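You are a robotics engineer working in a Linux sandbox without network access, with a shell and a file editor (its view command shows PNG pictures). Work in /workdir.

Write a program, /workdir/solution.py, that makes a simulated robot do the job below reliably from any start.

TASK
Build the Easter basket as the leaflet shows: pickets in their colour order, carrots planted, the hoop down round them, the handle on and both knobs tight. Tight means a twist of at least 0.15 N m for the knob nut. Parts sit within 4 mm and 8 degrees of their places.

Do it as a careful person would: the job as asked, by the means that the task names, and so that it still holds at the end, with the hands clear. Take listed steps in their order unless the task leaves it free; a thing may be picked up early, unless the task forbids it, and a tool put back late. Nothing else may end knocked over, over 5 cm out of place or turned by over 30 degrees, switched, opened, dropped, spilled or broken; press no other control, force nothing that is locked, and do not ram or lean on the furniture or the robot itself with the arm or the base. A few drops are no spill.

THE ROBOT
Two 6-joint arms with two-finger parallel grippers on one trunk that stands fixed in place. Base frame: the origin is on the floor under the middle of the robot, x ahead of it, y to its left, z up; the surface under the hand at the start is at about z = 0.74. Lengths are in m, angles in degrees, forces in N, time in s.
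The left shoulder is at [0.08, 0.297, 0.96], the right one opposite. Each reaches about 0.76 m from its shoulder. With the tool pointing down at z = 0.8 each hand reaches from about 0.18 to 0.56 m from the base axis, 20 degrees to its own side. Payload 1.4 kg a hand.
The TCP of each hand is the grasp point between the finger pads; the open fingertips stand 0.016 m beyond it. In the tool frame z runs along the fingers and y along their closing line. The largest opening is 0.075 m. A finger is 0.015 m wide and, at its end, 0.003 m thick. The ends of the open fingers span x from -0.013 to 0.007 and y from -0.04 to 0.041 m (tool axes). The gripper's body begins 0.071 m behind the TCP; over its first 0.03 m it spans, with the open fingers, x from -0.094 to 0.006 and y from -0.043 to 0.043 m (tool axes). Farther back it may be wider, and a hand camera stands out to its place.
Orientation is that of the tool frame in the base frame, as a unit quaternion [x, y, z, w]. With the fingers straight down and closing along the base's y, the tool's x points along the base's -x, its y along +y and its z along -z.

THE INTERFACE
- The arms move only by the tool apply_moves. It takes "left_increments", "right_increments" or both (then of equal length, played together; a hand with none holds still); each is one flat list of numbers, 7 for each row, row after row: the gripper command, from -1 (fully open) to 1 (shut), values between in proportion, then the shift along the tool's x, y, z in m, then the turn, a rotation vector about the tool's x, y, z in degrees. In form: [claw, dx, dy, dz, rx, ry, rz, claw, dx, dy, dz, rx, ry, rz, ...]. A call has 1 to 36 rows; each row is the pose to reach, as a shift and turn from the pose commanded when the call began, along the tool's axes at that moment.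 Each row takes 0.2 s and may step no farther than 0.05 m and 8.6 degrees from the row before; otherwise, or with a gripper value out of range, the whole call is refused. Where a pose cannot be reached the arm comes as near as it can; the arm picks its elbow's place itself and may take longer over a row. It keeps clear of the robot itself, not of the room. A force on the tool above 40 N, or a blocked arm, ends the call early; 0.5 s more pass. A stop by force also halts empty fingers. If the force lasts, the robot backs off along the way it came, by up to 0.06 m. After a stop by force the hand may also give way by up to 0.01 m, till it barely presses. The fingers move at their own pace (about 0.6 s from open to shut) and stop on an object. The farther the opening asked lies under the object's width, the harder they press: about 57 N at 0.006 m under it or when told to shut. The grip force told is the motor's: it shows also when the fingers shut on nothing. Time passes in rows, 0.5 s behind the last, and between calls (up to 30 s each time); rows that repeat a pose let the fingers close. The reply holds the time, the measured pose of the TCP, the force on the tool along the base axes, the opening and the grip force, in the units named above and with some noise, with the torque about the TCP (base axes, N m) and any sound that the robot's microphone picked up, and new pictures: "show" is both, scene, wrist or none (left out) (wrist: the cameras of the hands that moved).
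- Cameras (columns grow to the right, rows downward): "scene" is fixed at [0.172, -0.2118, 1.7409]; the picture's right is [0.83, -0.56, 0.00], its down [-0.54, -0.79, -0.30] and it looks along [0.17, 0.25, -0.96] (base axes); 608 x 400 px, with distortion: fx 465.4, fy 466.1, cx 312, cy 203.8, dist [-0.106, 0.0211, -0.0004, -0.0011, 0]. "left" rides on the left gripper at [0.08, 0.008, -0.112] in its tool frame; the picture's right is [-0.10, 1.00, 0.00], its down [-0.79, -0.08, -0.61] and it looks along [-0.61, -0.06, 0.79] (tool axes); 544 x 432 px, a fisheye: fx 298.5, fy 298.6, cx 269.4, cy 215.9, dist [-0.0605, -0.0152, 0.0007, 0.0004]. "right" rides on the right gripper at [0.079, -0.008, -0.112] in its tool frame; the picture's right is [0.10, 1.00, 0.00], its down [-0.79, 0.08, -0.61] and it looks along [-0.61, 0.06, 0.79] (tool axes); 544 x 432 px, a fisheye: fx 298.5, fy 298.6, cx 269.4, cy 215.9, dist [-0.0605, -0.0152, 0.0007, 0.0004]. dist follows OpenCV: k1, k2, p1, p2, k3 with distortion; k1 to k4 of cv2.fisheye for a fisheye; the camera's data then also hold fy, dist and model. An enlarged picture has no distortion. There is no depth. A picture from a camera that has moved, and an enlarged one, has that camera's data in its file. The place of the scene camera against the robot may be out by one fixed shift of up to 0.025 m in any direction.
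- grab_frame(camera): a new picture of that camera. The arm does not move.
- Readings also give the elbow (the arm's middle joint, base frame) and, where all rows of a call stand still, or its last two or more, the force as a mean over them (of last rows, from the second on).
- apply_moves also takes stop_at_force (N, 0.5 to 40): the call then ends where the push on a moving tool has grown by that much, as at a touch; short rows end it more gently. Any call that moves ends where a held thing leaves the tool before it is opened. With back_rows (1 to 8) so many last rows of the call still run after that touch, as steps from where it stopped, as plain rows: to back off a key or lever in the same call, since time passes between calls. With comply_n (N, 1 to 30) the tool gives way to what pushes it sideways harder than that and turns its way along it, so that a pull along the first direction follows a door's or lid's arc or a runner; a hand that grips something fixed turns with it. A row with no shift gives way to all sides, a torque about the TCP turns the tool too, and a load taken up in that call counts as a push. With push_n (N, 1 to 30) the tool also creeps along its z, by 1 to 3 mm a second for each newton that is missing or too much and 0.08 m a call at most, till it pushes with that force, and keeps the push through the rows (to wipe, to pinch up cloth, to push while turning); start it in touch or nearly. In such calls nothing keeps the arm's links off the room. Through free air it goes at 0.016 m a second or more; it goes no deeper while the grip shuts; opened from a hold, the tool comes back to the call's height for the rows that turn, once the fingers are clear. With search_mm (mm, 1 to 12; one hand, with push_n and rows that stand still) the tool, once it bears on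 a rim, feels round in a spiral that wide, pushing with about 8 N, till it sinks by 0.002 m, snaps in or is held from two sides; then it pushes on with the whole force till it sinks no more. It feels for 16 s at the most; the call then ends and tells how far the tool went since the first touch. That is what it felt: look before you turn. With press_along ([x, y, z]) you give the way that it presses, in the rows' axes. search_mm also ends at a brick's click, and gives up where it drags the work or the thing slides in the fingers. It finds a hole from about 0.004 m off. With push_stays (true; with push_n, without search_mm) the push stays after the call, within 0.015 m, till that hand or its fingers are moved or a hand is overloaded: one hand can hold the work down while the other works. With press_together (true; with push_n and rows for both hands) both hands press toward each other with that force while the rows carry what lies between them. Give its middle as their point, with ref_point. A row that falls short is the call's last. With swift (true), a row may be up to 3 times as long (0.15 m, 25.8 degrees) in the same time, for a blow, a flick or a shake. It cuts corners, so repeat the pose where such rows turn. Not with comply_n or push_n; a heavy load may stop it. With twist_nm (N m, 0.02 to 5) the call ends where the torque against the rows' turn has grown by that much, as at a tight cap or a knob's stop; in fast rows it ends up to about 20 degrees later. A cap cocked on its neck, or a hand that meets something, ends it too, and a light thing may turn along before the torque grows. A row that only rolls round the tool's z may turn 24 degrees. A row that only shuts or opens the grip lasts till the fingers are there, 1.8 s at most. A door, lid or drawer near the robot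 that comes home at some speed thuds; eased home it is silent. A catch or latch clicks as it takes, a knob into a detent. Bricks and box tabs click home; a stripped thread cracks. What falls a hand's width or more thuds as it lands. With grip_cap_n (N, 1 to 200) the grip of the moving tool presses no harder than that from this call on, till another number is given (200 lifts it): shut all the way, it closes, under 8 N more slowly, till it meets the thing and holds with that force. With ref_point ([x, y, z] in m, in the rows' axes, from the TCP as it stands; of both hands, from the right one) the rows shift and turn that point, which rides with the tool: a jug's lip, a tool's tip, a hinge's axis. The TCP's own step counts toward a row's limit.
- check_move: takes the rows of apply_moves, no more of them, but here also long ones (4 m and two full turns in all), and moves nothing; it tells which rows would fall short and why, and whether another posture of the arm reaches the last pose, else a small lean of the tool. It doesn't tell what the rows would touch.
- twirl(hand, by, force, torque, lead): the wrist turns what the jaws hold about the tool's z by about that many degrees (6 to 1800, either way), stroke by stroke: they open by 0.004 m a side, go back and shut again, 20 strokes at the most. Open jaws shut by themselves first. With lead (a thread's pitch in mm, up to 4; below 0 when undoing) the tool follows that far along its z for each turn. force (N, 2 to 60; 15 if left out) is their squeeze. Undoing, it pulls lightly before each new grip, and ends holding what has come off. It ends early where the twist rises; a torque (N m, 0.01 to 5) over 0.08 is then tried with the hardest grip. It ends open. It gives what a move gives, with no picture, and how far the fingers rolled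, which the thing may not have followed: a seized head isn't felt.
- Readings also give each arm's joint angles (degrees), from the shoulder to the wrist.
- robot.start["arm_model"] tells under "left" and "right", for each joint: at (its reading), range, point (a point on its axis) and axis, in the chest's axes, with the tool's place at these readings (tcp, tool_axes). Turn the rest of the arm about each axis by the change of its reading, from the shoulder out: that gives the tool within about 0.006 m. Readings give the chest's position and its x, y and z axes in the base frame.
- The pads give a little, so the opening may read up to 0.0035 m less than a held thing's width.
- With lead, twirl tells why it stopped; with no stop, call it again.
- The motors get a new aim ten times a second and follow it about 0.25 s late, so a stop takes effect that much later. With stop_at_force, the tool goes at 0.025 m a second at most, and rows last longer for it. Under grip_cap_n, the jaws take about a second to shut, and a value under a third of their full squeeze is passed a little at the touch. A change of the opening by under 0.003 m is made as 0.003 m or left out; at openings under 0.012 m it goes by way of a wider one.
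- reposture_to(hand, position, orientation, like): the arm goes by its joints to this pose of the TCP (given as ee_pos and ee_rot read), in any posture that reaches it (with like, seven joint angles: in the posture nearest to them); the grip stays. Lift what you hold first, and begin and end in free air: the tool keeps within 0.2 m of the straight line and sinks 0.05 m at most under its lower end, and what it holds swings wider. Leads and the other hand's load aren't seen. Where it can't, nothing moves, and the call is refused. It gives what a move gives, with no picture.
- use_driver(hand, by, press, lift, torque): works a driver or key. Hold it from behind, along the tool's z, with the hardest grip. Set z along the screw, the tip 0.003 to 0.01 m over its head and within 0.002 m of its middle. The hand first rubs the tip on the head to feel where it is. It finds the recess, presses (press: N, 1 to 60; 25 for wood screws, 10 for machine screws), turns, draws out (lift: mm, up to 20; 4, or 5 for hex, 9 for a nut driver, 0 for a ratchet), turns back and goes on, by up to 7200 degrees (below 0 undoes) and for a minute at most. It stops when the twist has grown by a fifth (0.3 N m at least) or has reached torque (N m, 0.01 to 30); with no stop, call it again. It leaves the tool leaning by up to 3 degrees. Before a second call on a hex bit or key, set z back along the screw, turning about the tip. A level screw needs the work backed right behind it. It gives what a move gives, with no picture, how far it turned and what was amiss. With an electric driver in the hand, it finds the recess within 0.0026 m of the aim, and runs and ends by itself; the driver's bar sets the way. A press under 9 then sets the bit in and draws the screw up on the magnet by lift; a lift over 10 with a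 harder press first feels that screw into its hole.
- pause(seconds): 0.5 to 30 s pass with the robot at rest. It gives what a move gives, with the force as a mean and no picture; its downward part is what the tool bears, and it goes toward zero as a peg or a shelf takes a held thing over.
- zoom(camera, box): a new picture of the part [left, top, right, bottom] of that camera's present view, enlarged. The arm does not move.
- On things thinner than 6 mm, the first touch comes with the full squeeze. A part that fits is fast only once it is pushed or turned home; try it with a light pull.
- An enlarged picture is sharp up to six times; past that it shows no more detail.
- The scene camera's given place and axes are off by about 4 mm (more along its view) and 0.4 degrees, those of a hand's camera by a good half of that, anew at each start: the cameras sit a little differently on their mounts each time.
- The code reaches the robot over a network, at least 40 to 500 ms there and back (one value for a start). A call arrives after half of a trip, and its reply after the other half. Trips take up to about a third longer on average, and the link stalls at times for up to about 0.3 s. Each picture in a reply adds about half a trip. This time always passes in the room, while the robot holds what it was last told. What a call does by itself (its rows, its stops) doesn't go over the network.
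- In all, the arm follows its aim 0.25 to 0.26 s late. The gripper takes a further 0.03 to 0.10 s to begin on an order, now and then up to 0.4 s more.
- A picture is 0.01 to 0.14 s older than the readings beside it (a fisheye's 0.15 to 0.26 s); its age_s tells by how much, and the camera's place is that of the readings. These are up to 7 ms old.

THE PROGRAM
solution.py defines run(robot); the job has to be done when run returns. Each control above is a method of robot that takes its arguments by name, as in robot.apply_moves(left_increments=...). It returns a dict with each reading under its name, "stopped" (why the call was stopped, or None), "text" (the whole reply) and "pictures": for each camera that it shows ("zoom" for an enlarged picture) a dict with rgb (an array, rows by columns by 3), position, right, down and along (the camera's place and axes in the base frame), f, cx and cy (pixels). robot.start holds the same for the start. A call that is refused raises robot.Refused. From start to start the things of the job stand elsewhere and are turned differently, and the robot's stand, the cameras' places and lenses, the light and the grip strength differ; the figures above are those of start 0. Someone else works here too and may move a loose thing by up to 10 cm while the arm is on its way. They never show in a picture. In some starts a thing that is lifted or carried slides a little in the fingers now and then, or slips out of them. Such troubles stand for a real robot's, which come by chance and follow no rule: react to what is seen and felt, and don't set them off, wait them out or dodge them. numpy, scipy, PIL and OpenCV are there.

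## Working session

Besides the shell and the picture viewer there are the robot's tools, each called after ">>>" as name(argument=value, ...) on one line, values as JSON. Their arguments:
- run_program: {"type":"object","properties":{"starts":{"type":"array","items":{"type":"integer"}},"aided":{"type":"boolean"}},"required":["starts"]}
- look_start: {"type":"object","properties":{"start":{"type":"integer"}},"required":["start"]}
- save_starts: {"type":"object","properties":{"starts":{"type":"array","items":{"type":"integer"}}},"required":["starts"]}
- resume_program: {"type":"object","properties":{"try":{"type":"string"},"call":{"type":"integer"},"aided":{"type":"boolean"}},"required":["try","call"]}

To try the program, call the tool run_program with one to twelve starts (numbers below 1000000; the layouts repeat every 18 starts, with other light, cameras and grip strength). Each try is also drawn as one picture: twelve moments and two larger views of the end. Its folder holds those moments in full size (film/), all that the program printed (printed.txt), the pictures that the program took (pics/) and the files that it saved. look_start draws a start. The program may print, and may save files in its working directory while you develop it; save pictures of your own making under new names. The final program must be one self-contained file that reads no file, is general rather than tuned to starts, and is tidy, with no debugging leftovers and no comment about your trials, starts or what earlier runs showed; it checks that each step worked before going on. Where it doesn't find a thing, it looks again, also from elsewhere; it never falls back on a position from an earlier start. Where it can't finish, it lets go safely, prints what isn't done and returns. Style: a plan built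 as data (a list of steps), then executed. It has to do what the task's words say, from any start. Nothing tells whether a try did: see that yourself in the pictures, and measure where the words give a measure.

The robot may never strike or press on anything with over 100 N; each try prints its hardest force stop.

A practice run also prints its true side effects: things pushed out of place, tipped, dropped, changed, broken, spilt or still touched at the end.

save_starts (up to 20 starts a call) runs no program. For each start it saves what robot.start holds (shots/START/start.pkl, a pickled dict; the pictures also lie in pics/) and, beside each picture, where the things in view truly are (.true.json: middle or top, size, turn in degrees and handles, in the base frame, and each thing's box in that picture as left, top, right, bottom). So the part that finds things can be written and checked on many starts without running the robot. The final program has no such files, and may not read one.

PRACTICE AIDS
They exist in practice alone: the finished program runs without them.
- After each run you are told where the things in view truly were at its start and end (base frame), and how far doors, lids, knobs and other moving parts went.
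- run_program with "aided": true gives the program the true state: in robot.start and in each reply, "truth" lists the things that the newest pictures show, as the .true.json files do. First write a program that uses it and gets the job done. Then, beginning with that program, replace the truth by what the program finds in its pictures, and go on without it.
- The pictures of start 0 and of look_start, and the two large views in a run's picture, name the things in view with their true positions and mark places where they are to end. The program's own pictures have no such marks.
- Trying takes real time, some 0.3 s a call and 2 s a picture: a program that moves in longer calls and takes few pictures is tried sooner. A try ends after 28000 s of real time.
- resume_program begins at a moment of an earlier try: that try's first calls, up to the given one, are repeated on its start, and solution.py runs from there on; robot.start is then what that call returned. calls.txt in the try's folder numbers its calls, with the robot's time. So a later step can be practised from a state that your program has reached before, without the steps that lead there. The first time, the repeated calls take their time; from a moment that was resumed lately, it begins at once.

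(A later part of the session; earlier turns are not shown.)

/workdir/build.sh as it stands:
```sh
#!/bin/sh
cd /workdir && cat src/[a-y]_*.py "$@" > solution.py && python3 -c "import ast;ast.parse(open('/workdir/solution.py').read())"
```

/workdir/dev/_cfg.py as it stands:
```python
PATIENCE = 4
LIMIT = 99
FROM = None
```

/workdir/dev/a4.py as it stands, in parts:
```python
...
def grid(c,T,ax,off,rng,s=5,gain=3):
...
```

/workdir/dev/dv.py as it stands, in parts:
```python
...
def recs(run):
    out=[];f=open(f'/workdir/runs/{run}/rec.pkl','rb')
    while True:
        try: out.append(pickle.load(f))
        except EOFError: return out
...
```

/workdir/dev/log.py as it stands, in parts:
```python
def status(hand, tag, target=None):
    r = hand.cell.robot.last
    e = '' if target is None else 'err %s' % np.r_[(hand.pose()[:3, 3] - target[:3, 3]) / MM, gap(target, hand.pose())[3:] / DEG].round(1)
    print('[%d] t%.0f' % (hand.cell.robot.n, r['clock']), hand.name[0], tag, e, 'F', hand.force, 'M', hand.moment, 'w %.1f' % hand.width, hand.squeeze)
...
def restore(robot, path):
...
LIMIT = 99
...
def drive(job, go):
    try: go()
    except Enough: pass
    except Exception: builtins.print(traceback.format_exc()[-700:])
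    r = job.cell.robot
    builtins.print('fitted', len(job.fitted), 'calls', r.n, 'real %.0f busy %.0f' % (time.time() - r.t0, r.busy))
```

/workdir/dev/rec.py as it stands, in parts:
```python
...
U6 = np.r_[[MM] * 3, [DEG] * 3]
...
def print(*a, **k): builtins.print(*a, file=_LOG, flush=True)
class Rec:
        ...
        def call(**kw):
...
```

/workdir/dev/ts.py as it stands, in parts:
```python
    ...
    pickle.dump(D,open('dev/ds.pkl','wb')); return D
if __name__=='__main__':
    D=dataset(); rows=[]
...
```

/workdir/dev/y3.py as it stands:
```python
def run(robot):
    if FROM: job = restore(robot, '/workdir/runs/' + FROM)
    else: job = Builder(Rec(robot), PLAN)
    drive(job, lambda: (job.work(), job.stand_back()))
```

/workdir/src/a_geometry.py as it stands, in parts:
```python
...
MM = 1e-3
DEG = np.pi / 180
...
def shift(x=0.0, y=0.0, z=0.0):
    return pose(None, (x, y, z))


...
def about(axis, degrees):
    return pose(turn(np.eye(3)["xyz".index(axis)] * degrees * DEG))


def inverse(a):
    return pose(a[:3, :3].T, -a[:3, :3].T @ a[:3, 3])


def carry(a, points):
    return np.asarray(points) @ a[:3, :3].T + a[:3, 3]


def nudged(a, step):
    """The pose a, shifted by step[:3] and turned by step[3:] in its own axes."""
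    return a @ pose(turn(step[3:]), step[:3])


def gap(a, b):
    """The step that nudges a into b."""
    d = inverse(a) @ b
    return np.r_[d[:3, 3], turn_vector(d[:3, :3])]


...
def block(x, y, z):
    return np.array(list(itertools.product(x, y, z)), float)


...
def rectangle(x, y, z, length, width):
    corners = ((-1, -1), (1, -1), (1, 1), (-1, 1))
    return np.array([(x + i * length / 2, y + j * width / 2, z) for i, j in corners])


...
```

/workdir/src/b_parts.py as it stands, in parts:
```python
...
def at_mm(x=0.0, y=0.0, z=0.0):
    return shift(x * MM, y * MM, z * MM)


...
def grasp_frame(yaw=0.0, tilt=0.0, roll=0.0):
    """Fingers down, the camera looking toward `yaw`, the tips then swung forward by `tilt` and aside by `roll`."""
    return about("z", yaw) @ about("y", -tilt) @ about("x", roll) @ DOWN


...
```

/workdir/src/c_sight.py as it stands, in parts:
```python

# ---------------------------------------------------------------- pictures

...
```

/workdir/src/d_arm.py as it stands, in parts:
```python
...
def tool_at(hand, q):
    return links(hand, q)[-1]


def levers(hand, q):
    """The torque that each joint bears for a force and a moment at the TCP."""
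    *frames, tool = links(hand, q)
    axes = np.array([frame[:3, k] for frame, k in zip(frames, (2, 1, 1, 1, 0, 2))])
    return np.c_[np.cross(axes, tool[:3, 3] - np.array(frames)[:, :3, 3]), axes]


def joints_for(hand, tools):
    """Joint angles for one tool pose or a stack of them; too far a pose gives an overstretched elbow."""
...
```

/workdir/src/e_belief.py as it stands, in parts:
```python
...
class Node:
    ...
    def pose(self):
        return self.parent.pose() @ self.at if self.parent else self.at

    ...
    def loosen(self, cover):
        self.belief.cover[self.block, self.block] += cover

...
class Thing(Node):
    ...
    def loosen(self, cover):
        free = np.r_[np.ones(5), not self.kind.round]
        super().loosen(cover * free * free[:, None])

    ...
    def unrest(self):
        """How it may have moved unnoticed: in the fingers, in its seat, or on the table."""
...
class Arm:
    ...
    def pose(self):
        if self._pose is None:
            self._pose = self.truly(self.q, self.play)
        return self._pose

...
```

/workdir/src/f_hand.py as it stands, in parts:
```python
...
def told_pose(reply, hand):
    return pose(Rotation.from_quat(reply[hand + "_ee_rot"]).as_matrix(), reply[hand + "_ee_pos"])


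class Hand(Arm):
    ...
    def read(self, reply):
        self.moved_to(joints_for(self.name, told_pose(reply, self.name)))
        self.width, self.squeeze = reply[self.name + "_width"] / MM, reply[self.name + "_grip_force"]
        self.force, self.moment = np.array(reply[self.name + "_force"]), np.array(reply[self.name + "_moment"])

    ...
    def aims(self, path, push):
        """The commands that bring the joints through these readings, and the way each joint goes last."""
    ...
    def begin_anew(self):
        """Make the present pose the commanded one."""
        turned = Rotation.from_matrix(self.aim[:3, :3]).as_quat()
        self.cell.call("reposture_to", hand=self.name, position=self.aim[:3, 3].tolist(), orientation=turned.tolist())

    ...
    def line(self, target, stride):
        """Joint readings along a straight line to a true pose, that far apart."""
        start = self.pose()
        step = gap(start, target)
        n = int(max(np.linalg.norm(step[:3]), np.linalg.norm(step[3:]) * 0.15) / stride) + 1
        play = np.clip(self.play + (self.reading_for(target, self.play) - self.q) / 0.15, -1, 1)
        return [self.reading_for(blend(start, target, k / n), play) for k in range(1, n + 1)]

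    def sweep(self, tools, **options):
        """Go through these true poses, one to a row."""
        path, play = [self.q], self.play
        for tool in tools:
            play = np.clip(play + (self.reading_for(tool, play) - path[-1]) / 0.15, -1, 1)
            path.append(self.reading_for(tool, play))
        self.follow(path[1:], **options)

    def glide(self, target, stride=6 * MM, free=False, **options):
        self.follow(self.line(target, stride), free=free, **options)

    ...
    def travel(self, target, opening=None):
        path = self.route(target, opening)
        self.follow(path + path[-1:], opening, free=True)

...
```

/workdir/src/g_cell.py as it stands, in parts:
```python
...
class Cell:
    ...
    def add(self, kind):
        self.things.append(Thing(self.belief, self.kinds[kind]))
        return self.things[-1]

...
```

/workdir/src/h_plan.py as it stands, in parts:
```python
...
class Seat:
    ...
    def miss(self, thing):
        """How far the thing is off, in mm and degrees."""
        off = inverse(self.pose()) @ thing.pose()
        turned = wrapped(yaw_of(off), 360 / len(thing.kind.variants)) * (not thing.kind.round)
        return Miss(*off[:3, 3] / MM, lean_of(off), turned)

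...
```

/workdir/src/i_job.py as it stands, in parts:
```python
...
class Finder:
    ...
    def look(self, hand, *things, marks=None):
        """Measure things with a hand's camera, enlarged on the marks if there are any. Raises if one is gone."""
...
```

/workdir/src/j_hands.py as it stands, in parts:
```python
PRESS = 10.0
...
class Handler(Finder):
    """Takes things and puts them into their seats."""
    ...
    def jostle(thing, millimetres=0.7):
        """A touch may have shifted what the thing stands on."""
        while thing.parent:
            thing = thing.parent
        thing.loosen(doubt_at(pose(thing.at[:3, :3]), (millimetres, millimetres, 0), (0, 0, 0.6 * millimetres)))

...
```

View /workdir/v/a.png

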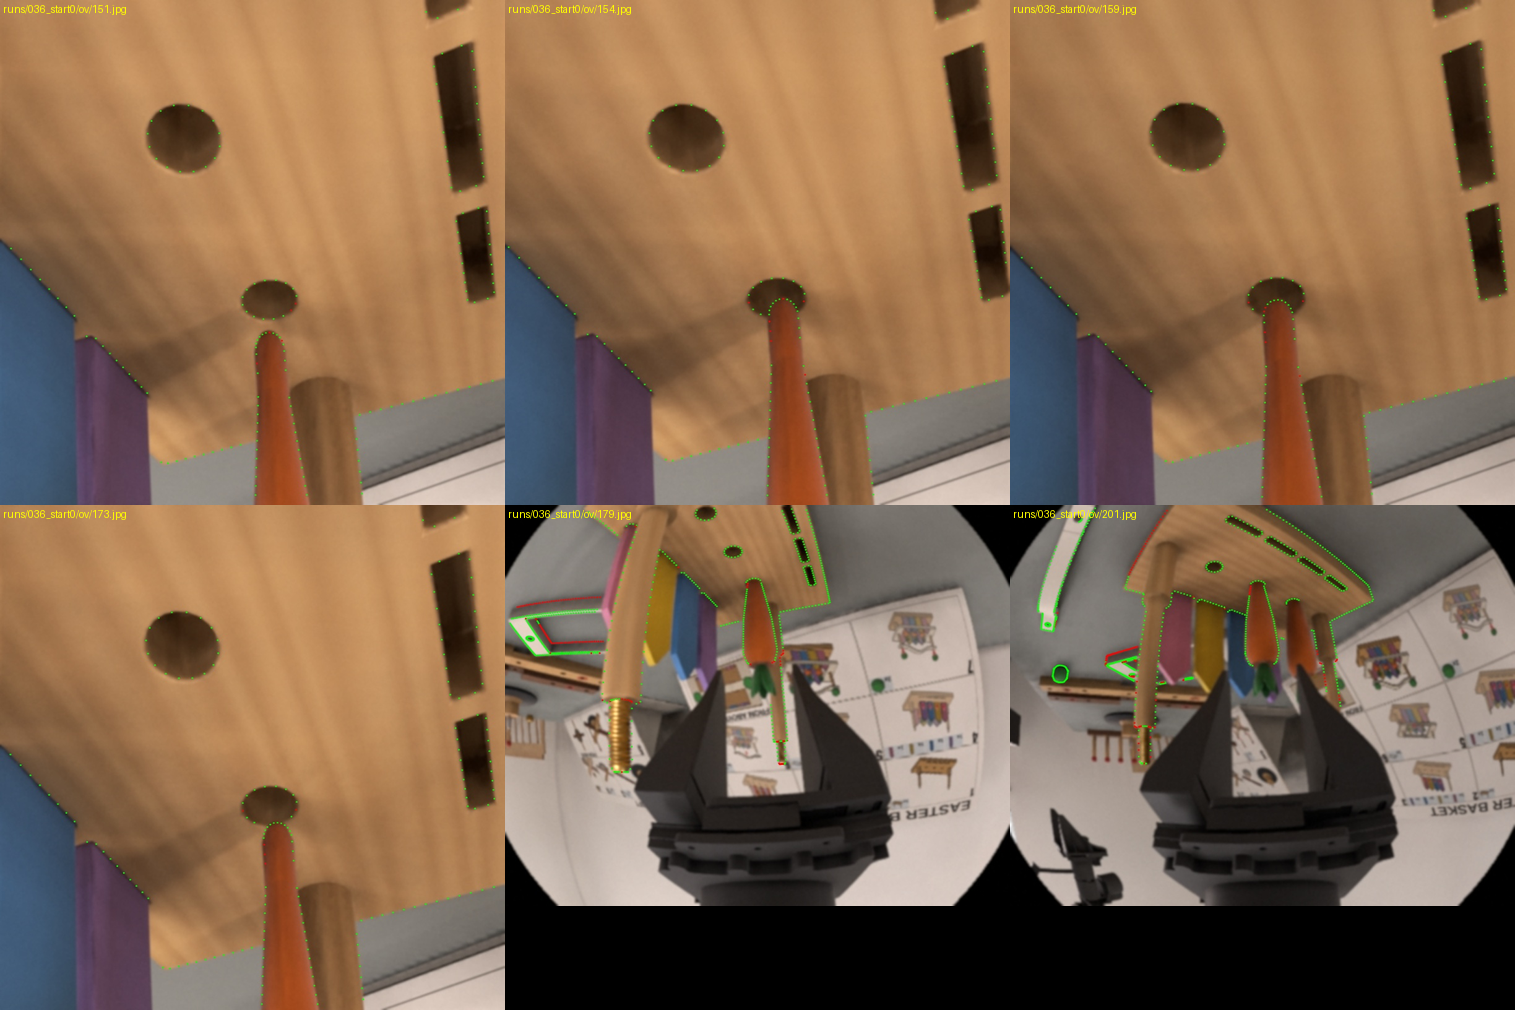

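```bash
cd /workdir; cat > mk.sh <<'E'
#!/bin/sh
# mk.sh LIMIT [NNN_startS call]
cd /workdir; if [ -n "$2" ]; then F="'$2/cp/$3.pkl'"; else F=None; fi
printf "PATIENCE = ${P:-1}\nLIMIT = $1\nFROM = $F\n" > dev/_cfg.py
./build.sh dev/rec.py dev/log.py dev/_cfg.py ${MAIN:-dev/y3.py}
E
cat > dev/y4.py <<'E'
def _lower(self, hand, thing, seat, variant):
    def tool(height, aim=(0, 0, 0)):
        return at_mm(z=height) @ seat.pose() @ at_mm(*aim[:2]) @ about("z", aim[2]) @ variant @ inverse(thing.at)
    def marks(level):
        around = block((-25, 25), (-25, 25), (-12 - 70 * seat.watched, 25))
        return carry(at_mm(z=level) @ seat.pose(), (seat.marks[:, None] + around).reshape(-1, 3) * MM)
    hand.travel(tool(seat.hover))
    self.look(hand, seat.host, thing)
    level = seat.levels[0]
    hand.glide(tool(level + 13), 3 * MM)
    self.look(hand, seat.host, thing, marks=marks(level))
    for aim in ((0, 0, 0), (0, 2, 0), (2, 0, 0), (-2, -2, 0), (0, -3, 0), (-3, 1, 0)):
        b0, a0 = self.base.pose(), thing.at
        hand.glide(tool(level + 2, aim), 3 * MM)
        print('BEFORE', aim, np.round(seat.miss(thing), 1))
        down = hand.aim[:3, :3].T @ (0, 0, -1)
        t0 = time.time()
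        r = self.cell.call('apply_moves', **{hand.name + '_increments': [1 - hand.opening / 37.5, 0, 0, 0, 0, 0, 0] * 6}, push_n=8, search_mm=5, press_along=down.tolist())
        status(hand, 'search real %.1f' % (time.time() - t0))
        print('AFTER', np.round(seat.miss(thing), 1))
        hand.aim = tool_at(hand.name, hand.q); hand.begin_anew()
        status(hand, 'anew')
        self.jostle(seat.host, 3); thing.loosen(thing.unrest() / 4)
        hand.glide(at_mm(z=level + 13 - seat.miss(thing).height) @ hand.pose(), 3 * MM)
        self.look(hand, seat.host, thing, marks=marks(level))
        print('MOVED base', (gap(b0, self.base.pose()) / U6).round(1), 'thing', (gap(a0, thing.at) / U6).round(1))
    raise Enough
Handler.lower = _lower
def run(robot):
    job = restore(robot, '/workdir/runs/' + FROM)
    drive(job, job.work)
E
MAIN=dev/y4.py ./mk.sh 99 036_start0 42
```

```text
(no output)
```

>>> resume_program(try="036_start0", call=42)

```text
start 0: the program ran to its end; ended at 200 s after 45 calls; force stops 0; side effects: basket picket is still touched; picture: runs/037_start0/film.png
truly, at the start (base frame, m): basket base middle [0.502, -0.021, 0.816], turned 167.0 degrees; pink picket middle [0.472, 0.298, 0.791], turned -92.0 degrees; yellow picket middle [0.426, 0.248, 0.791], turned -92.0 degrees; blue picket middle [0.384, 0.301, 0.791], turned -92.0 degrees; lilac picket middle [0.516, 0.297, 0.791], turned -92.0 degrees; lilac picket middle [0.47, 0.246, 0.791], turned -92.0 degrees; blue picket middle [0.428, 0.3, 0.791], turned -92.0 degrees; yellow picket middle [0.382, 0.249, 0.791], turned -92.0 degrees; pink picket middle [0.514, 0.245, 0.791], turned -92.0 degrees; felt carrot middle [0.264, 0.226, 0.798], turned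 -96.0 degrees; felt carrot middle [0.258, 0.171, 0.798], turned -96.0 degrees; felt carrot middle [0.253, 0.115, 0.798], turned -96.0 degrees; basket hoop middle [0.487, -0.214, 0.747], turned -142.0 degrees; basket handle middle [0.332, -0.064, 0.757], turned 73.0 degrees; knob nut middle [0.299, -0.285, 0.752], turned -61.0 degrees; knob nut middle [0.382, 0.107, 0.752], turned 103.0 degrees
truly, at the end (base frame, m): basket base middle [0.504, -0.022, 0.816], turned 168.0 degrees; pink picket middle [0.472, 0.298, 0.791], turned -92.0 degrees; yellow picket middle [0.426, 0.248, 0.791], turned -92.0 degrees; lilac picket middle [0.54, -0.074, 0.791], turned -12.0 degrees; lilac picket middle [0.47, 0.246, 0.791], turned -92.0 degrees; blue picket middle [0.508, -0.066, 0.814], turned -12.0 degrees; pink picket middle [0.514, 0.245, 0.791], turned -92.0 degrees; felt carrot middle [0.258, 0.171, 0.798], turned -96.0 degrees; felt carrot middle [0.253, 0.115, 0.798], turned -96.0 degrees; basket hoop middle [0.487, -0.214, 0.747], turned -142.0 degrees; basket handle middle [0.332, -0.064, 0.757], turned 73.0 degrees; knob nut middle [0.299, -0.285, 0.752], turned -61.0 degrees; knob nut middle [0.382, 0.107, 0.752], turned 103.0 degrees; leaflet middle [0.759, -0.044, 0.873], turned -86.0 degrees; dark swift arm middle [0.423, -0.41, 0.749], turned 0.0 degrees; pale swift arm middle [0.423, -0.345, 0.749], turned 0.0 degrees
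fitted 1 calls 87 real 101 busy 97
```

```bash
cd /workdir; awk '/BEFORE/{p=1} p' runs/037_start0/log.txt | grep -v " see " | sed 's/  */ /g; s/ M \[[^]]*\]//' | cut -c1-520
```

```text
BEFORE (0, 0, 0) [-0.6 0.2 14.9 0.1 0.1]
 [59] apply_moves stopped in row 6 (left hand): it sank and bears again, or is held from two sides; the commanded pose is now the measured one the left tool went since the first touch: [0.0026, -0.0024, -0.0139] | stopped in row 6 (left hand): it sank and bears again, or is held from two sides; the commanded pose is now the measured one
[59] t112 l search real 3.6 F [ 0.5 -0.4 0.4] w 4.2 57.7
AFTER [ 3.2 0.7 -0.2 0.7 0.1]
[60] t113 l anew F [-0.1 0.6 0.2] w 4.2 56.7
[61] t116 l glide z113.1 err [-1.7 0.5 -4.1 -0.2 0.4 0.3] F [ 4.7 -5.3 -0.9] w 4.2 57.1
MOVED base [ 0.5 1.1 0. -0. -0. 0.1] thing [ 0.1 -0.2 -0.1 -0.1 -0.2 -0.2]
[63] t118 l glide z102.2 err [ 0.2 1.5 -1.6 -0.2 0.1 -0.1] F [ 0.4 -0.8 0.1] w 4.2 57.0
BEFORE (0, 2, 0) [-0.2 3.7 12.4 0.2 0.1]
 [64] apply_moves None the left tool went since the first touch: [-0.0012, 0.0013, -0.002]
[64] t135 l search real 13.3 F [-3.8 1.5 8.5] w 4.2 57.3
AFTER [ 7.4 -1.6 8.8 8.4 0.3]
[65] t136 l anew F [-4.3 3.1 0.5] w 4.2 57.0
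[66] t138 l glide z111.7 err [-1. 1.9 -5.4 -0.4 0.6 0. ] F [-0.4 1.3 -1.5] w 4.2 57.1
MOVED base [ 0.4 -0.5 0. -0. 0. 0. ] thing [ 0. -0. -0. -0. 0.1 0.1]
[68] t141 l glide z102.2 err [0.3 1.5 0.8 0.1 0.1 0.1] F [-5. 4.4 -0.1] w 4.2 57.4
BEFORE (2, 0, 0) [ 1.8 1.4 14.8 0.2 -0.2]
 [69] apply_moves stopped in row 6 (left hand): it sank and bears again, or is held from two sides; the commanded pose is now the measured one the left tool went since the first touch: [-0.0003, -0.0024, -0.0139] | stopped in row 6 (left hand): it sank and bears again, or is held from two sides; the commanded pose is now the measured one
[69] t146 l search real 3.8 F [ 3.3 -2.5 4. ] w 4.2 56.9
AFTER [ 2.9 -1.1 0.1 0.3 -0.3]
[70] t147 l anew F [0.1 0.1 1.6] w 4.2 57.1
[71] t150 l glide z113.3 err [-1.4 1.1 -4.3 -0.2 0.5 0.2] F [-0.4 -0.2 -1.9] w 4.2 57.1
MOVED base [ 0.1 -0.2 0. -0. -0. 0.1] thing [ 0.1 0. -0. 0.1 -0.2 -0.1]
[73] t152 l glide z102.2 err [ 0.7 1.9 -1.4 -0.1 0.1 -0.1] F [ 7.6 -7.1 3.4] w 4.2 57.1
BEFORE (-2, -2, 0) [-1.8 0. 12.6 0.1 0.1]
 [74] apply_moves stopped in row 6 (left hand): it sank and bears again, or is held from two sides; the commanded pose is now the measured one the left tool went since the first touch: [0.0023, -0.0015, -0.0138] | stopped in row 6 (left hand): it sank and bears again, or is held from two sides; the commanded pose is now the measured one
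[74] t156 l search real 3.4 F [0. 0.3 0.3] w 4.2 57.1
AFTER [ 1.9 -0.6 -2.2 1.1 0.3]
[75] t157 l anew F [-0.8 0.9 1.2] w 4.2 57.1
[76] t160 l glide z113.1 err [-0.5 0.6 -1.6 -0.1 0.5 0.2] F [-2.8 1.9 -2.5] w 4.2 56.6
MOVED base [-0.5 0.4 0. -0. 0. 0. ] thing [ 0. -0.1 -0. -0. -0. 0. ]
[78] t162 l glide z102.3 err [-1. 2.3 0. -0.3 -0. -0.2] F [-5.7 4.6 -0.7] w 4.2 56.9
BEFORE (0, -3, 0) [-1.4 -0.8 14.1 0.2 0.3]
 [79] apply_moves None the left tool went since the first touch: [0.0021, 0.0006, -0.0001]
[79] t181 l search real 15.9 F [-9.1 6.6 9.4] w 4.2 57.0
AFTER [ 3.7 -2.7 -4.2 1.5 -0.9]
[80] t182 l anew F [ 4.5 -3.5 2.3] w 4.2 56.7
[81] t185 l glide z113.2 err [ 0.6 1.2 -2.1 -0.3 0.3 0.1] F [-0.6 -0.3 -0.5] w 4.2 56.9
MOVED base [ 0.9 -1.4 -0. -0. -0. 0. ] thing [ 0.5 -0.2 -0.1 -0.1 -0.2 0.1]
[83] t187 l glide z102.4 err [ 0.6 -0.4 -1.3 -0. 0.1 0.1] F [ 2.1 -1.8 2.3] w 4.2 56.7
BEFORE (-3, 1, 0) [-2.5 0.8 12.7 0.1 -0.1]
 [84] apply_moves stopped in row 6 (left hand): it sank and bears again, or is held from two sides; the commanded pose is now the measured one the left tool went since the first touch: [0.0036, -0.0013, -0.0138] | stopped in row 6 (left hand): it sank and bears again, or is held from two sides; the commanded pose is now the measured one
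[84] t196 l search real 7.8 F [ 1.6 -1.1 0.2] w 4.2 57.7
AFTER [ 2.4 -1.1 -2.5 1.6 -0.4]
[85] t197 l anew F [-1.2 1.9 -1.1] w 4.2 56.8
[86] t200 l glide z113.3 err [-0.5 1.3 -4. -0.1 0.4 0.2] F [-0.5 0.8 -1.3] w 4.2 56.9
MOVED base [ 0. 0.2 0. -0. -0. 0.1] thing [ 0.7 0.1 -0.1 0.1 -0.5 0. ]
```

```bash
cd /workdir; python3 - <<'E'
import sys; sys.path.insert(0,'dev'); from ed import sub
sub('f','''        for q in path:
            moves = abs(q - rest) > 0.025
            way, rest = np.where(moves, np.sign(q - rest), way), np.where(moves, q, rest)
            load = np.r_[np.add(push, (0, 0, weight)), np.cross(''','''        for q, down in zip(path, np.broadcast_to(press, len(path))):
            moves = abs(q - rest) > 0.025
            way, rest = np.where(moves, np.sign(q - rest), way), np.where(moves, q, rest)
            load = np.r_[0, 0, weight - down, np.cross(''')
sub('f','def aims(self, path, push):','def aims(self, path, press):')
sub('f','''free=False, push=(0, 0, 0), **options):
        """Go through these joint readings, pushing with a force;''','''free=False, press=0.0, **options):
        """Go through these joint readings, pressing down with a force;''')
sub('f','self.aims(path, push), abs','self.aims(path, press), abs')
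sub('j','push=(0, 0, -PRESS)','press=PRESS')
E
cat > dev/y4.py <<'E'
def _lower(self, hand, thing, seat, variant):
    sign = np.sign(thing.at[1, 1])
    def tool(height, aim=(0, 0, 0), lean=0):
        return at_mm(z=height) @ seat.pose() @ variant @ at_mm(*np.multiply(aim[:2], sign)) @ about('y', -lean * sign) @ inverse(thing.at)
    def marks(level):
        around = block((-25, 25), (-25, 25), (-12 - 70 * seat.watched, 25))
        return carry(at_mm(z=level) @ seat.pose(), (seat.marks[:, None] + around).reshape(-1, 3) * MM)
    hand.travel(tool(seat.hover))
    self.look(hand, seat.host, thing)
    level = seat.levels[0]
    hand.glide(tool(level + 13), 3 * MM)
    self.look(hand, seat.host, thing, marks=marks(level))
    rng = np.random.default_rng(3)
    for trial in range(8):
      o = rng.normal(size=2) * 1.2
      for lean, amp, force in PATTERNS:
        b0, a0 = self.base.pose(), thing.at
        rows = [(tool(level + h, o + (amp, 0), lean * f), 0) for h, f in ((9, .5), (6, 1), (3, 1), (1, 1))]
        for t in np.linspace(0, 1, 25):
            rows.append((tool(level - 1, o + (amp * (1 - 2 * t), amp * np.sin(t * 6 * np.pi)), lean), force))
        rows += [(tool(level - h, o + (-amp * f, 0), lean * f), force * f) for h, f in ((2, .7), (4, .35), (7, 0))]
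        hand.sweep([r[0] for r in rows], press=[r[1] for r in rows])
        m, F = seat.miss(thing), hand.force
        self.jostle(seat.host, 3); thing.loosen(thing.unrest() / 4)
        hand.glide(at_mm(z=level + 13 - seat.miss(thing).height) @ hand.pose(), 3 * MM)
        self.look(hand, seat.host, thing, marks=marks(level))
        print('TRIAL', o.round(1), (lean, amp, force), 'IN ' if m.height < level - 3 else 'out', np.round(m, 1), 'base', (gap(b0, self.base.pose()) / U6)[[0, 1, 5]].round(1), 'thing', (gap(a0, thing.at) / U6)[[0, 2, 4]].round(1))
    raise Enough
PATTERNS = ((3, 2.5, 3), (0, 2.5, 3))
Handler.lower = _lower
def run(robot):
    job = restore(robot, '/workdir/runs/' + FROM)
    drive(job, job.work)
E
MAIN=dev/y4.py ./mk.sh 99 036_start0 42
```

```text
(no output)
```

>>> resume_program(try="036_start0", call=42)

```text
start 0: the program ran to its end; ended at 264 s after 63 calls; force stops 0; side effects: basket picket is still touched; picture: runs/038_start0/film.png
truly, at the start (base frame, m): basket base middle [0.502, -0.021, 0.816], turned 167.0 degrees; pink picket middle [0.472, 0.298, 0.791], turned -92.0 degrees; yellow picket middle [0.426, 0.248, 0.791], turned -92.0 degrees; blue picket middle [0.384, 0.301, 0.791], turned -92.0 degrees; lilac picket middle [0.516, 0.297, 0.791], turned -92.0 degrees; lilac picket middle [0.47, 0.246, 0.791], turned -92.0 degrees; blue picket middle [0.428, 0.3, 0.791], turned -92.0 degrees; yellow picket middle [0.382, 0.249, 0.791], turned -92.0 degrees; pink picket middle [0.514, 0.245, 0.791], turned -92.0 degrees; felt carrot middle [0.264, 0.226, 0.798], turned -96.0 degrees; felt carrot middle [0.258, 0.171, 0.798], turned -96.0 degrees; felt carrot middle [0.253, 0.115, 0.798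], turned -96.0 degrees; basket hoop middle [0.487, -0.214, 0.747], turned -142.0 degrees; basket handle middle [0.332, -0.064, 0.757], turned 73.0 degrees; knob nut middle [0.299, -0.285, 0.752], turned -61.0 degrees; knob nut middle [0.382, 0.107, 0.752], turned 103.0 degrees
truly, at the end (base frame, m): basket base middle [0.484, -0.006, 0.816], turned 164.0 degrees; pink picket middle [0.472, 0.298, 0.791], turned -92.0 degrees; lilac picket middle [0.517, -0.062, 0.791], turned -16.0 degrees; lilac picket middle [0.47, 0.246, 0.791], turned -92.0 degrees; blue picket middle [0.488, -0.049, 0.812], turned -15.0 degrees; pink picket middle [0.514, 0.245, 0.791], turned -92.0 degrees; felt carrot middle [0.264, 0.226, 0.798], turned -96.0 degrees; felt carrot middle [0.258, 0.171, 0.798], turned -96.0 degrees; felt carrot middle [0.253, 0.115, 0.798], turned -96.0 degrees; basket hoop middle [0.487, -0.214, 0.747], turned -142.0 degrees; basket handle middle [0.332, -0.064, 0.757], turned 73.0 degrees; knob nut middle [0.299, -0.285, 0.752], turned -61.0 degrees; knob nut middle [0.382, 0.107, 0.752], turned 103.0 degrees; leaflet middle [0.759, -0.044, 0.873], turned -86.0 degrees; dark swift arm middle [0.423, -0.41, 0.749], turned 0.0 degrees; pale swift arm middle [0.423, -0.345, 0.749], turned 0.0 degrees
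fitted 1 calls 105 real 161 busy 152
```

```bash
cd /workdir; grep TRIAL runs/038_start0/log.txt | sed 's/  */ /g' | sort -k4,4 -s | cut -c6-; sed -i 's/^PATTERNS.*/PATTERNS = ((7, 2.5, 3), (3, 2.5, 3), (0, 2.5, 3))/' dev/y4.py;  MAIN=dev/y4.py ./mk.sh 99 036_start0 135
```

```text
 [-0.5 -0.3] (0, 2.5, 3) IN [-3.6 1.7 2.6 0.8 0.1] base [-5.5 1.8 -1.1] thing [ 0.1 0. -0.2]
 [-2.4 -0.3] (0, 2.5, 3) out [ 2.4 -1.9 12.5 1. -0.2] base [-0.7 -1.1 -0.1] thing [ 0.1 0. -0.1]
 [-1. 4.] (0, 2.5, 3) out [ 3.5 3.7 12.6 1. -0. ] base [0.1 0.6 0. ] thing [ 0.1 0. -0.1]
 [-0.3 -0.8] (0, 2.5, 3) out [ 2.4 -2.5 11.3 0.9 -0.1] base [-0.1 -1.9 -0.1] thing [ 0.2 0. -0. ]
 [-1.3 -0.5] (0, 2.5, 3) out [ 3.6 0.5 13. 0.9 0.2] base [-0.1 -0.2 -0. ] thing [ 0.1 0. -0. ]
 [-0.5 -0.3] (3, 2.5, 3) out [ 1.6 4.8 11.4 0.4 0.2] base [0.7 0.1 0.1] thing [ 0. -0. 0.2]
 [-2.4 -0.3] (3, 2.5, 3) out [-0.1 3.5 11.1 0.6 0.3] base [0.8 0.9 0.2] thing [-0. -0. -0.]
 [-1. 4.] (3, 2.5, 3) out [ 0.4 4.8 11.8 0.4 -0.2] base [-0.2 -1.6 -0.2] thing [ 0.1 -0. 0.1]
 [-0.3 -0.8] (3, 2.5, 3) IN [-2.8 4.3 2.2 0.9 0.2] base [-7.8 5.5 0.3] thing [-0. -0.1 -0.1]
 [-1.3 -0.5] (3, 2.5, 3) out [ 1.6 3.4 12. 0.6 0.1] base [0.4 1.1 0.1] thing [ 0.2 -0. -0.1]
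 [ 0.3 -0.4] (3, 2.5, 3) out [ 3.7 3.9 12.7 0.6 0.1] base [1.3 2.7 0.3] thing [ 0.1 -0. -0. ]
 [ 0.3 -0.4] (0, 2.5, 3) out [ 4.7 -1.3 14. 1.2 -0. ] base [-1.2 -2.2 -0.3] thing [ 0.1 0. -0. ]
 [ 0.5 -0.7] (3, 2.5, 3) out [ 2.7 4.1 11.5 0.6 0.2] base [0.8 0.8 0.1] thing [-0. 0. 0.]
 [ 0.5 -0.7] (0, 2.5, 3) IN [-2.8 2. 0.5 0.8 0.1] base [-4.6 2.5 -1.1] thing [ 0.1 0.1 -0.1]
 [ 2.4 -3.1] (3, 2.5, 3) IN [-1.2 3.3 4.7 0.9 0.3] base [-2.7 3.7 -0.7] thing [-0.1 -0. -0.3]
 [ 2.4 -3.1] (0, 2.5, 3) IN [ 0.5 -0.2 -1. 0.8 0. ] base [-1.5 -1.1 -0.4] thing [ 0.1 0. -0.2]
```

>>> resume_program(try="036_start0", call=135)

```text
start 0: the program ran to its end; ended at 245 s after 6 calls; force stops 0; side effects: none; picture: runs/039_start0/film.png
truly, at the start (base frame, m): basket base middle [0.502, -0.021, 0.816], turned 167.0 degrees; pink picket middle [0.472, 0.298, 0.791], turned -92.0 degrees; yellow picket middle [0.426, 0.248, 0.791], turned -92.0 degrees; blue picket middle [0.384, 0.301, 0.791], turned -92.0 degrees; lilac picket middle [0.516, 0.297, 0.791], turned -92.0 degrees; lilac picket middle [0.47, 0.246, 0.791], turned -92.0 degrees; blue picket middle [0.428, 0.3, 0.791], turned -92.0 degrees; yellow picket middle [0.382, 0.249, 0.791], turned -92.0 degrees; pink picket middle [0.514, 0.245, 0.791], turned -92.0 degrees; felt carrot middle [0.264, 0.226, 0.798], turned -96.0 degrees; felt carrot middle [0.258, 0.171, 0.798], turned -96.0 degrees; felt carrot middle [0.253, 0.115, 0.798], turned -96.0 degrees; basket hoop middle [0.487, -0.214, 0.747], turned -142.0 degrees; basket handle middle [0.332, -0.064, 0.757], turned 73.0 degrees; knob nut middle [0.299, -0.285, 0.752], turned -61.0 degrees; knob nut middle [0.382, 0.107, 0.752],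 turned 103.0 degrees
truly, at the end (base frame, m): basket base middle [0.503, -0.022, 0.816], turned 168.0 degrees; pink picket middle [0.472, 0.298, 0.791], turned -92.0 degrees; yellow picket middle [0.478, -0.06, 0.791], turned -12.0 degrees; blue picket middle [0.384, 0.302, 0.791], turned -92.0 degrees; lilac picket middle [0.539, -0.074, 0.791], turned -12.0 degrees; lilac picket middle [0.47, 0.246, 0.791], turned -92.0 degrees; blue picket middle [0.509, -0.067, 0.791], turned -13.0 degrees; yellow picket middle [0.382, 0.25, 0.791], turned -92.0 degrees; pink picket middle [0.411, -0.045, 0.772], turned 171.0 degrees; felt carrot middle [0.264, 0.226, 0.798], turned -96.0 degrees; felt carrot middle [0.258, 0.171, 0.798], turned -96.0 degrees; felt carrot middle [0.253, 0.115, 0.798], turned -96.0 degrees; basket hoop middle [0.487, -0.214, 0.747], turned -142.0 degrees; basket handle middle [0.332, -0.064, 0.757], turned 73.0 degrees; knob nut middle [0.299, -0.285, 0.752], turned -61.0 degrees; knob nut middle [0.382, 0.107, 0.752], turned 103.0 degrees
fitted 4 calls 141 real 8 busy 6
```

```bash
cd /workdir; grep TRIAL runs/039_start0/log.txt | sed 's/  */ /g' | cut -c6-
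```

```text
(no output)
```

```bash
cd /workdir; cat > dev/k1.py <<'E'
import sys,pickle,glob
exec(''.join(open(f).read() for f in sorted(glob.glob('/workdir/src/[a-f]_*.py'))))
def moves(run,hand='left'):
    f=open(f'/workdir/runs/{run}/rec.pkl','rb'); r=pickle.load(f)[2]; aim=told_pose(r,hand); q=joints_for(hand,aim); n=0; out=[]; t=r['clock']
    while True:
        try: m,k,r=pickle.load(f)
        except Exception: break
        n+=1
        if m=='reposture_to' and k['hand']==hand: aim=pose(Rotation.from_quat(k['orientation']).as_matrix(),k['position'])
        if hand+'_ee_pos' not in r:
            p=r['pictures'].get('zoom') if m=='zoom' else None
            continue
        q1=joints_for(hand,told_pose(r,hand))
        if m=='apply_moves' and hand+'_increments' in k:
            rows=np.array(k[hand+'_increments']).reshape(-1,7)
            A=[nudged(aim,np.r_[w[1:4],w[4:]*DEG]) for w in rows]
            out.append(dict(n=n,q0=q,q1=q1,A=joints_for(hand,np.array([aim]+A)),stopped=r['stopped'],w=r[hand+'_width'],F=np.array(r[hand+'_force']),dz=A[-1][2,3]-aim[2,3],z=A[-1][2,3],t=r['clock']))
            aim=A[-1]
            if r['stopped']: aim=told_pose(r,hand)
        q=q1
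    return out
if __name__=='__main__':
    import matplotlib; matplotlib.use('Agg'); import matplotlib.pyplot as plt
    fig,ax=plt.subplots(3,5,figsize=(16,9))
    for i,s in enumerate((0,3,4)):
        M=[m for m in moves(f'036_start{s}') if not m['stopped'] and (m['dz']>0.002 or m['z']>0.84)]
        for j in range(5):
            v=np.array([(m['A'][-1,j]-m['A'][max(-4,-len(m['A'])),j])/min(3,len(m['A'])-1) for m in M]); lag=np.array([m['A'][-1,j]-m['q1'][j] for m in M]); mv=np.array([m['q1'][j]-m['q0'][j] for m in M])
            ax[i,j].scatter(np.arcsinh(mv*5),lag,c=[m['q1'][1] for m in M],s=9); ax[i,j].grid(); ax[i,j].set_ylim(-1.3,1.3)
    plt.tight_layout(); plt.savefig('v/a.png',dpi=80)
E
python3 dev/k1.py
```

```text
Traceback (most recent call last):
  File "/workdir/dev/k1.py", line 23, in <module>
    import matplotlib; matplotlib.use('Agg'); import matplotlib.pyplot as plt
    ^^^^^^^^^^^^^^^^^
ModuleNotFoundError: No module named 'matplotlib'
```

View /workdir/v/a.png

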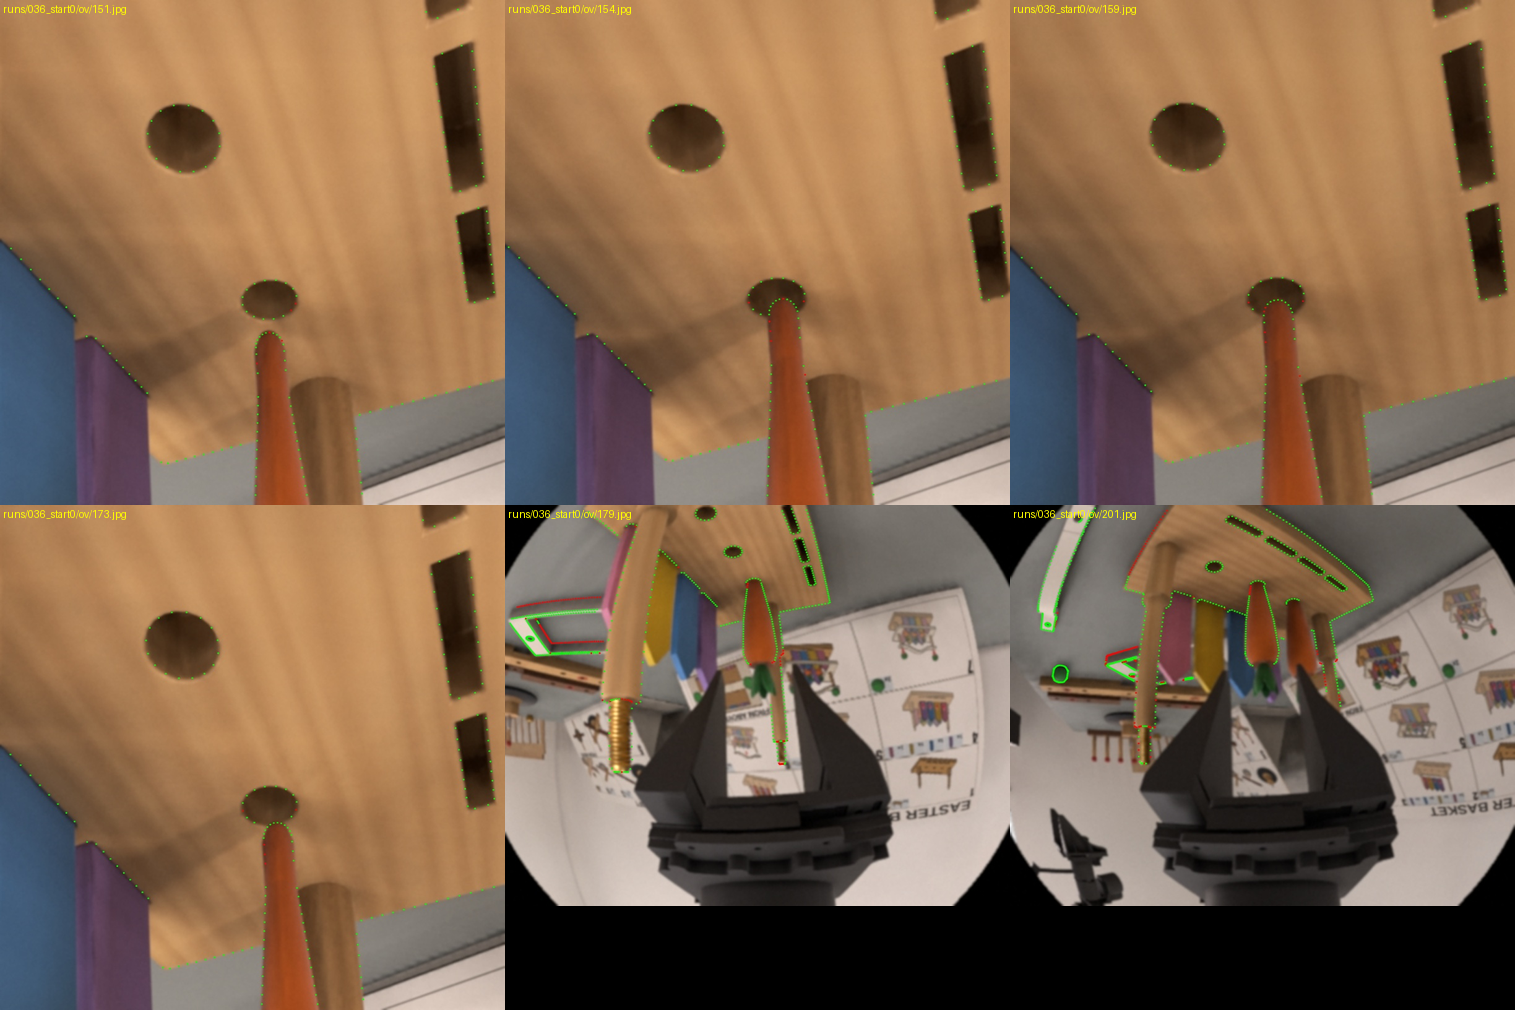

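```bash
cd /workdir; python3 - <<'E'
s=open('dev/k1.py').read()
s=s[:s.index("if __name__")]+'''
def panel(x,y,c,xr,yr,W=280,H=260):
    im=np.full((H,W,3),255,np.uint8); X=lambda v:int((v-xr[0])/(xr[1]-xr[0])*W); Y=lambda v:int(H-(v-yr[0])/(yr[1]-yr[0])*H)
    for g in np.arange(-2,2.1,.5): cv2.line(im,(0,Y(g)),(W,Y(g)),(200,200,200) if g else (0,0,0))
    cv2.line(im,(X(0),0),(X(0),H),(0,0,0)); cv2.rectangle(im,(0,0),(W-1,H-1),(0,0,0))
    c=(np.array(c)-min(c))/(np.ptp(c)+1e-9)
    for a,b,k in zip(x,y,c): cv2.circle(im,(X(a),Y(b)),2,(int(255*(1-k)),0,int(255*k)),-1)
    return im
if __name__=='__main__':
    R=[]
    for s in (0,3,4):
        M=[m for m in moves(f'036_start{s}') if not m['stopped'] and (m['dz']>0.002 or m['z']>0.84)]
        R.append(np.hstack([panel([np.arcsinh(5*(m['q1'][j]-m['q0'][j])) for m in M],[m['A'][-1,j]-m['q1'][j] for m in M],[m['q1'][1] for m in M],(-6,6),(-1.4,1.4)) for j in range(5)]))
    cv2.imwrite('v/b.png',np.vstack(R))
'''
open('dev/k1.py','w').write(s)
E
python3 dev/k1.py
```

```text
(no output)
```

View /workdir/v/b.png

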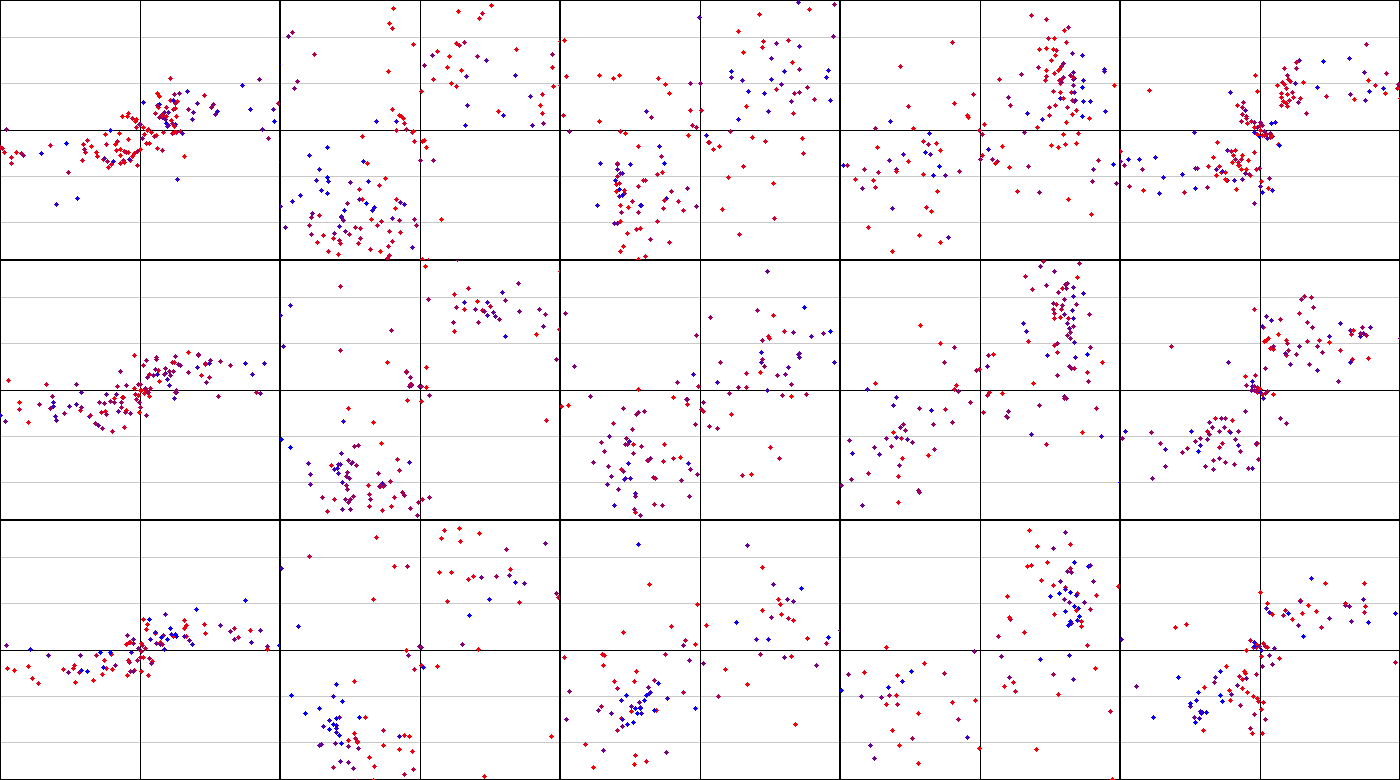

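```bash
cd /workdir; sed -i "s/F=np.array(r\[hand+'_force'\])/F=np.r_[r[hand+'_force'],r[hand+'_moment']]/" dev/k1.py; cat > dev/k2.py <<'E'
exec(open('/workdir/dev/k1.py').read().split("if __name__")[0])
R=[]
for s in (0,3):
    M=[m for m in moves(f'036_start{s}') if not m['stopped'] and (m['dz']>0.002 or m['z']>0.84)]
    T=np.array([-levers('left',m['q1'])@m['F'] for m in M]); L=np.array([m['A'][-1]-m['q1'] for m in M]); K=np.array([80,80,80,10,10,10])*DEG
    R.append(np.hstack([panel(L[:,j],T[:,j]/K[j],[m['n'] for m in M],(-1.4,1.4),(-1.4,1.4)) for j in range(5)]))
    R.append(np.hstack([panel([np.arcsinh(5*(m['q1'][j]-m['q0'][j])) for m in M],T[:,j]/K[j],[m['q1'][1] for m in M],(-6,6),(-1.4,1.4)) for j in range(5)]))
cv2.imwrite('v/b.png',np.vstack(R))
E
python3 dev/k2.py
```

```text
(no output)
```

View /workdir/v/b.png

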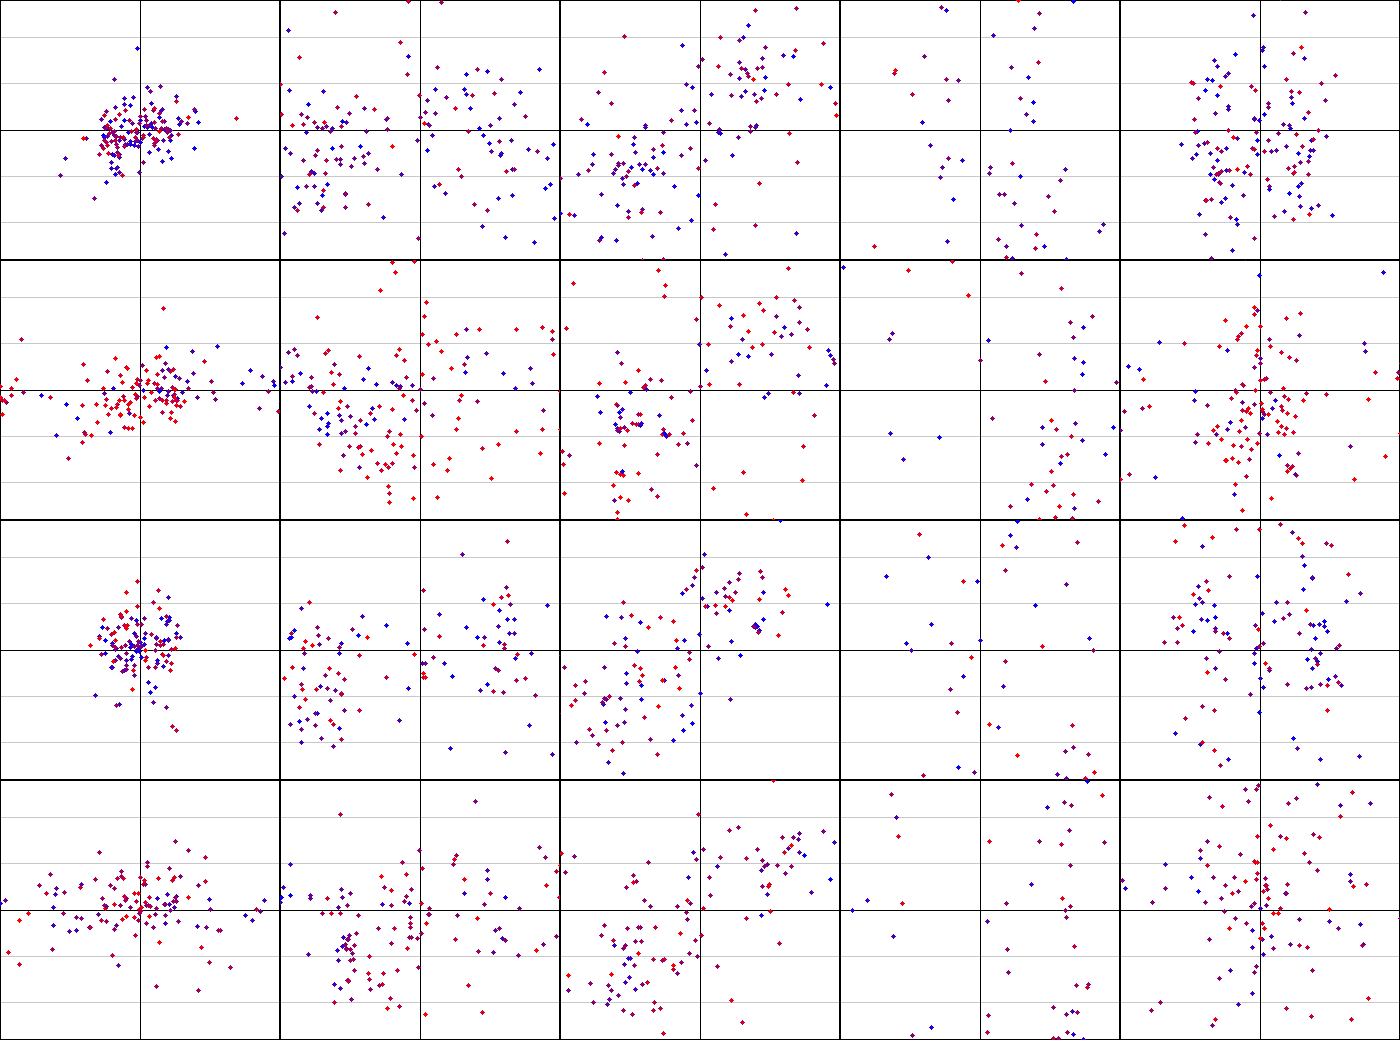

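```bash
cd /workdir; cat > dev/y5.py <<'E'
def run(robot):
    job = restore(robot, '/workdir/runs/' + FROM); h = job.hands[0]
    h.travel(shift(0.5, -0.05, 0.96) @ grasp_frame(-20, 30))
    A = h.aim; g = 1 - h.opening / 37.5
    def go(*offs):
        rows = []
        for o in offs:
            s = gap(h.aim, at_mm(*o) @ A); rows += [g, *s[:3], *s[3:] / DEG]
        job.cell.call('apply_moves', left_increments=[float(v) for v in rows]); h.aim = at_mm(*offs[-1]) @ A
        return np.r_[(tool_at('left', h.q)[:3, 3] - A[:3, 3]) / MM, (joints_for('left', h.aim) - h.q)[:5]]
    for name, n, hold in (('4 rows', 4, 0), ('4 rows hold 4', 4, 4), ('12 rows', 12, 0)):
        D, U = [], []
        for k in range(5):
            D.append(go(*[(0, 0, -z) for z in np.r_[np.linspace(0, 24, n + 1)[1:], [24] * hold]]))
            U.append(go(*[(0, 0, -z) for z in np.r_[np.linspace(24, 0, n + 1)[1:], [0] * hold]]))
        print(name, 'down', np.mean(D, 0).round(2), 'sd', np.std(D, 0).round(2)); print('   up', np.mean(U, 0).round(2), 'sd', np.std(U, 0).round(2))
    print('still'); [print(go((0, 0, 0)).round(2)) for k in range(4)]
    go(*[(0, 0, -z) for z in (6, 12, 18)])
    print('down'); [print(go((0, 0, -18 - k)).round(2)) for k in range(1, 13)]
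    go((2, 2, -30), (4, 4, -30))
    print('side'); [print(go((4 + k * .35, 4 + k * .35, -30)).round(2)) for k in range(1, 11)]
E
MAIN=dev/y5.py ./mk.sh 99 036_start0 42
```

```text
(no output)
```

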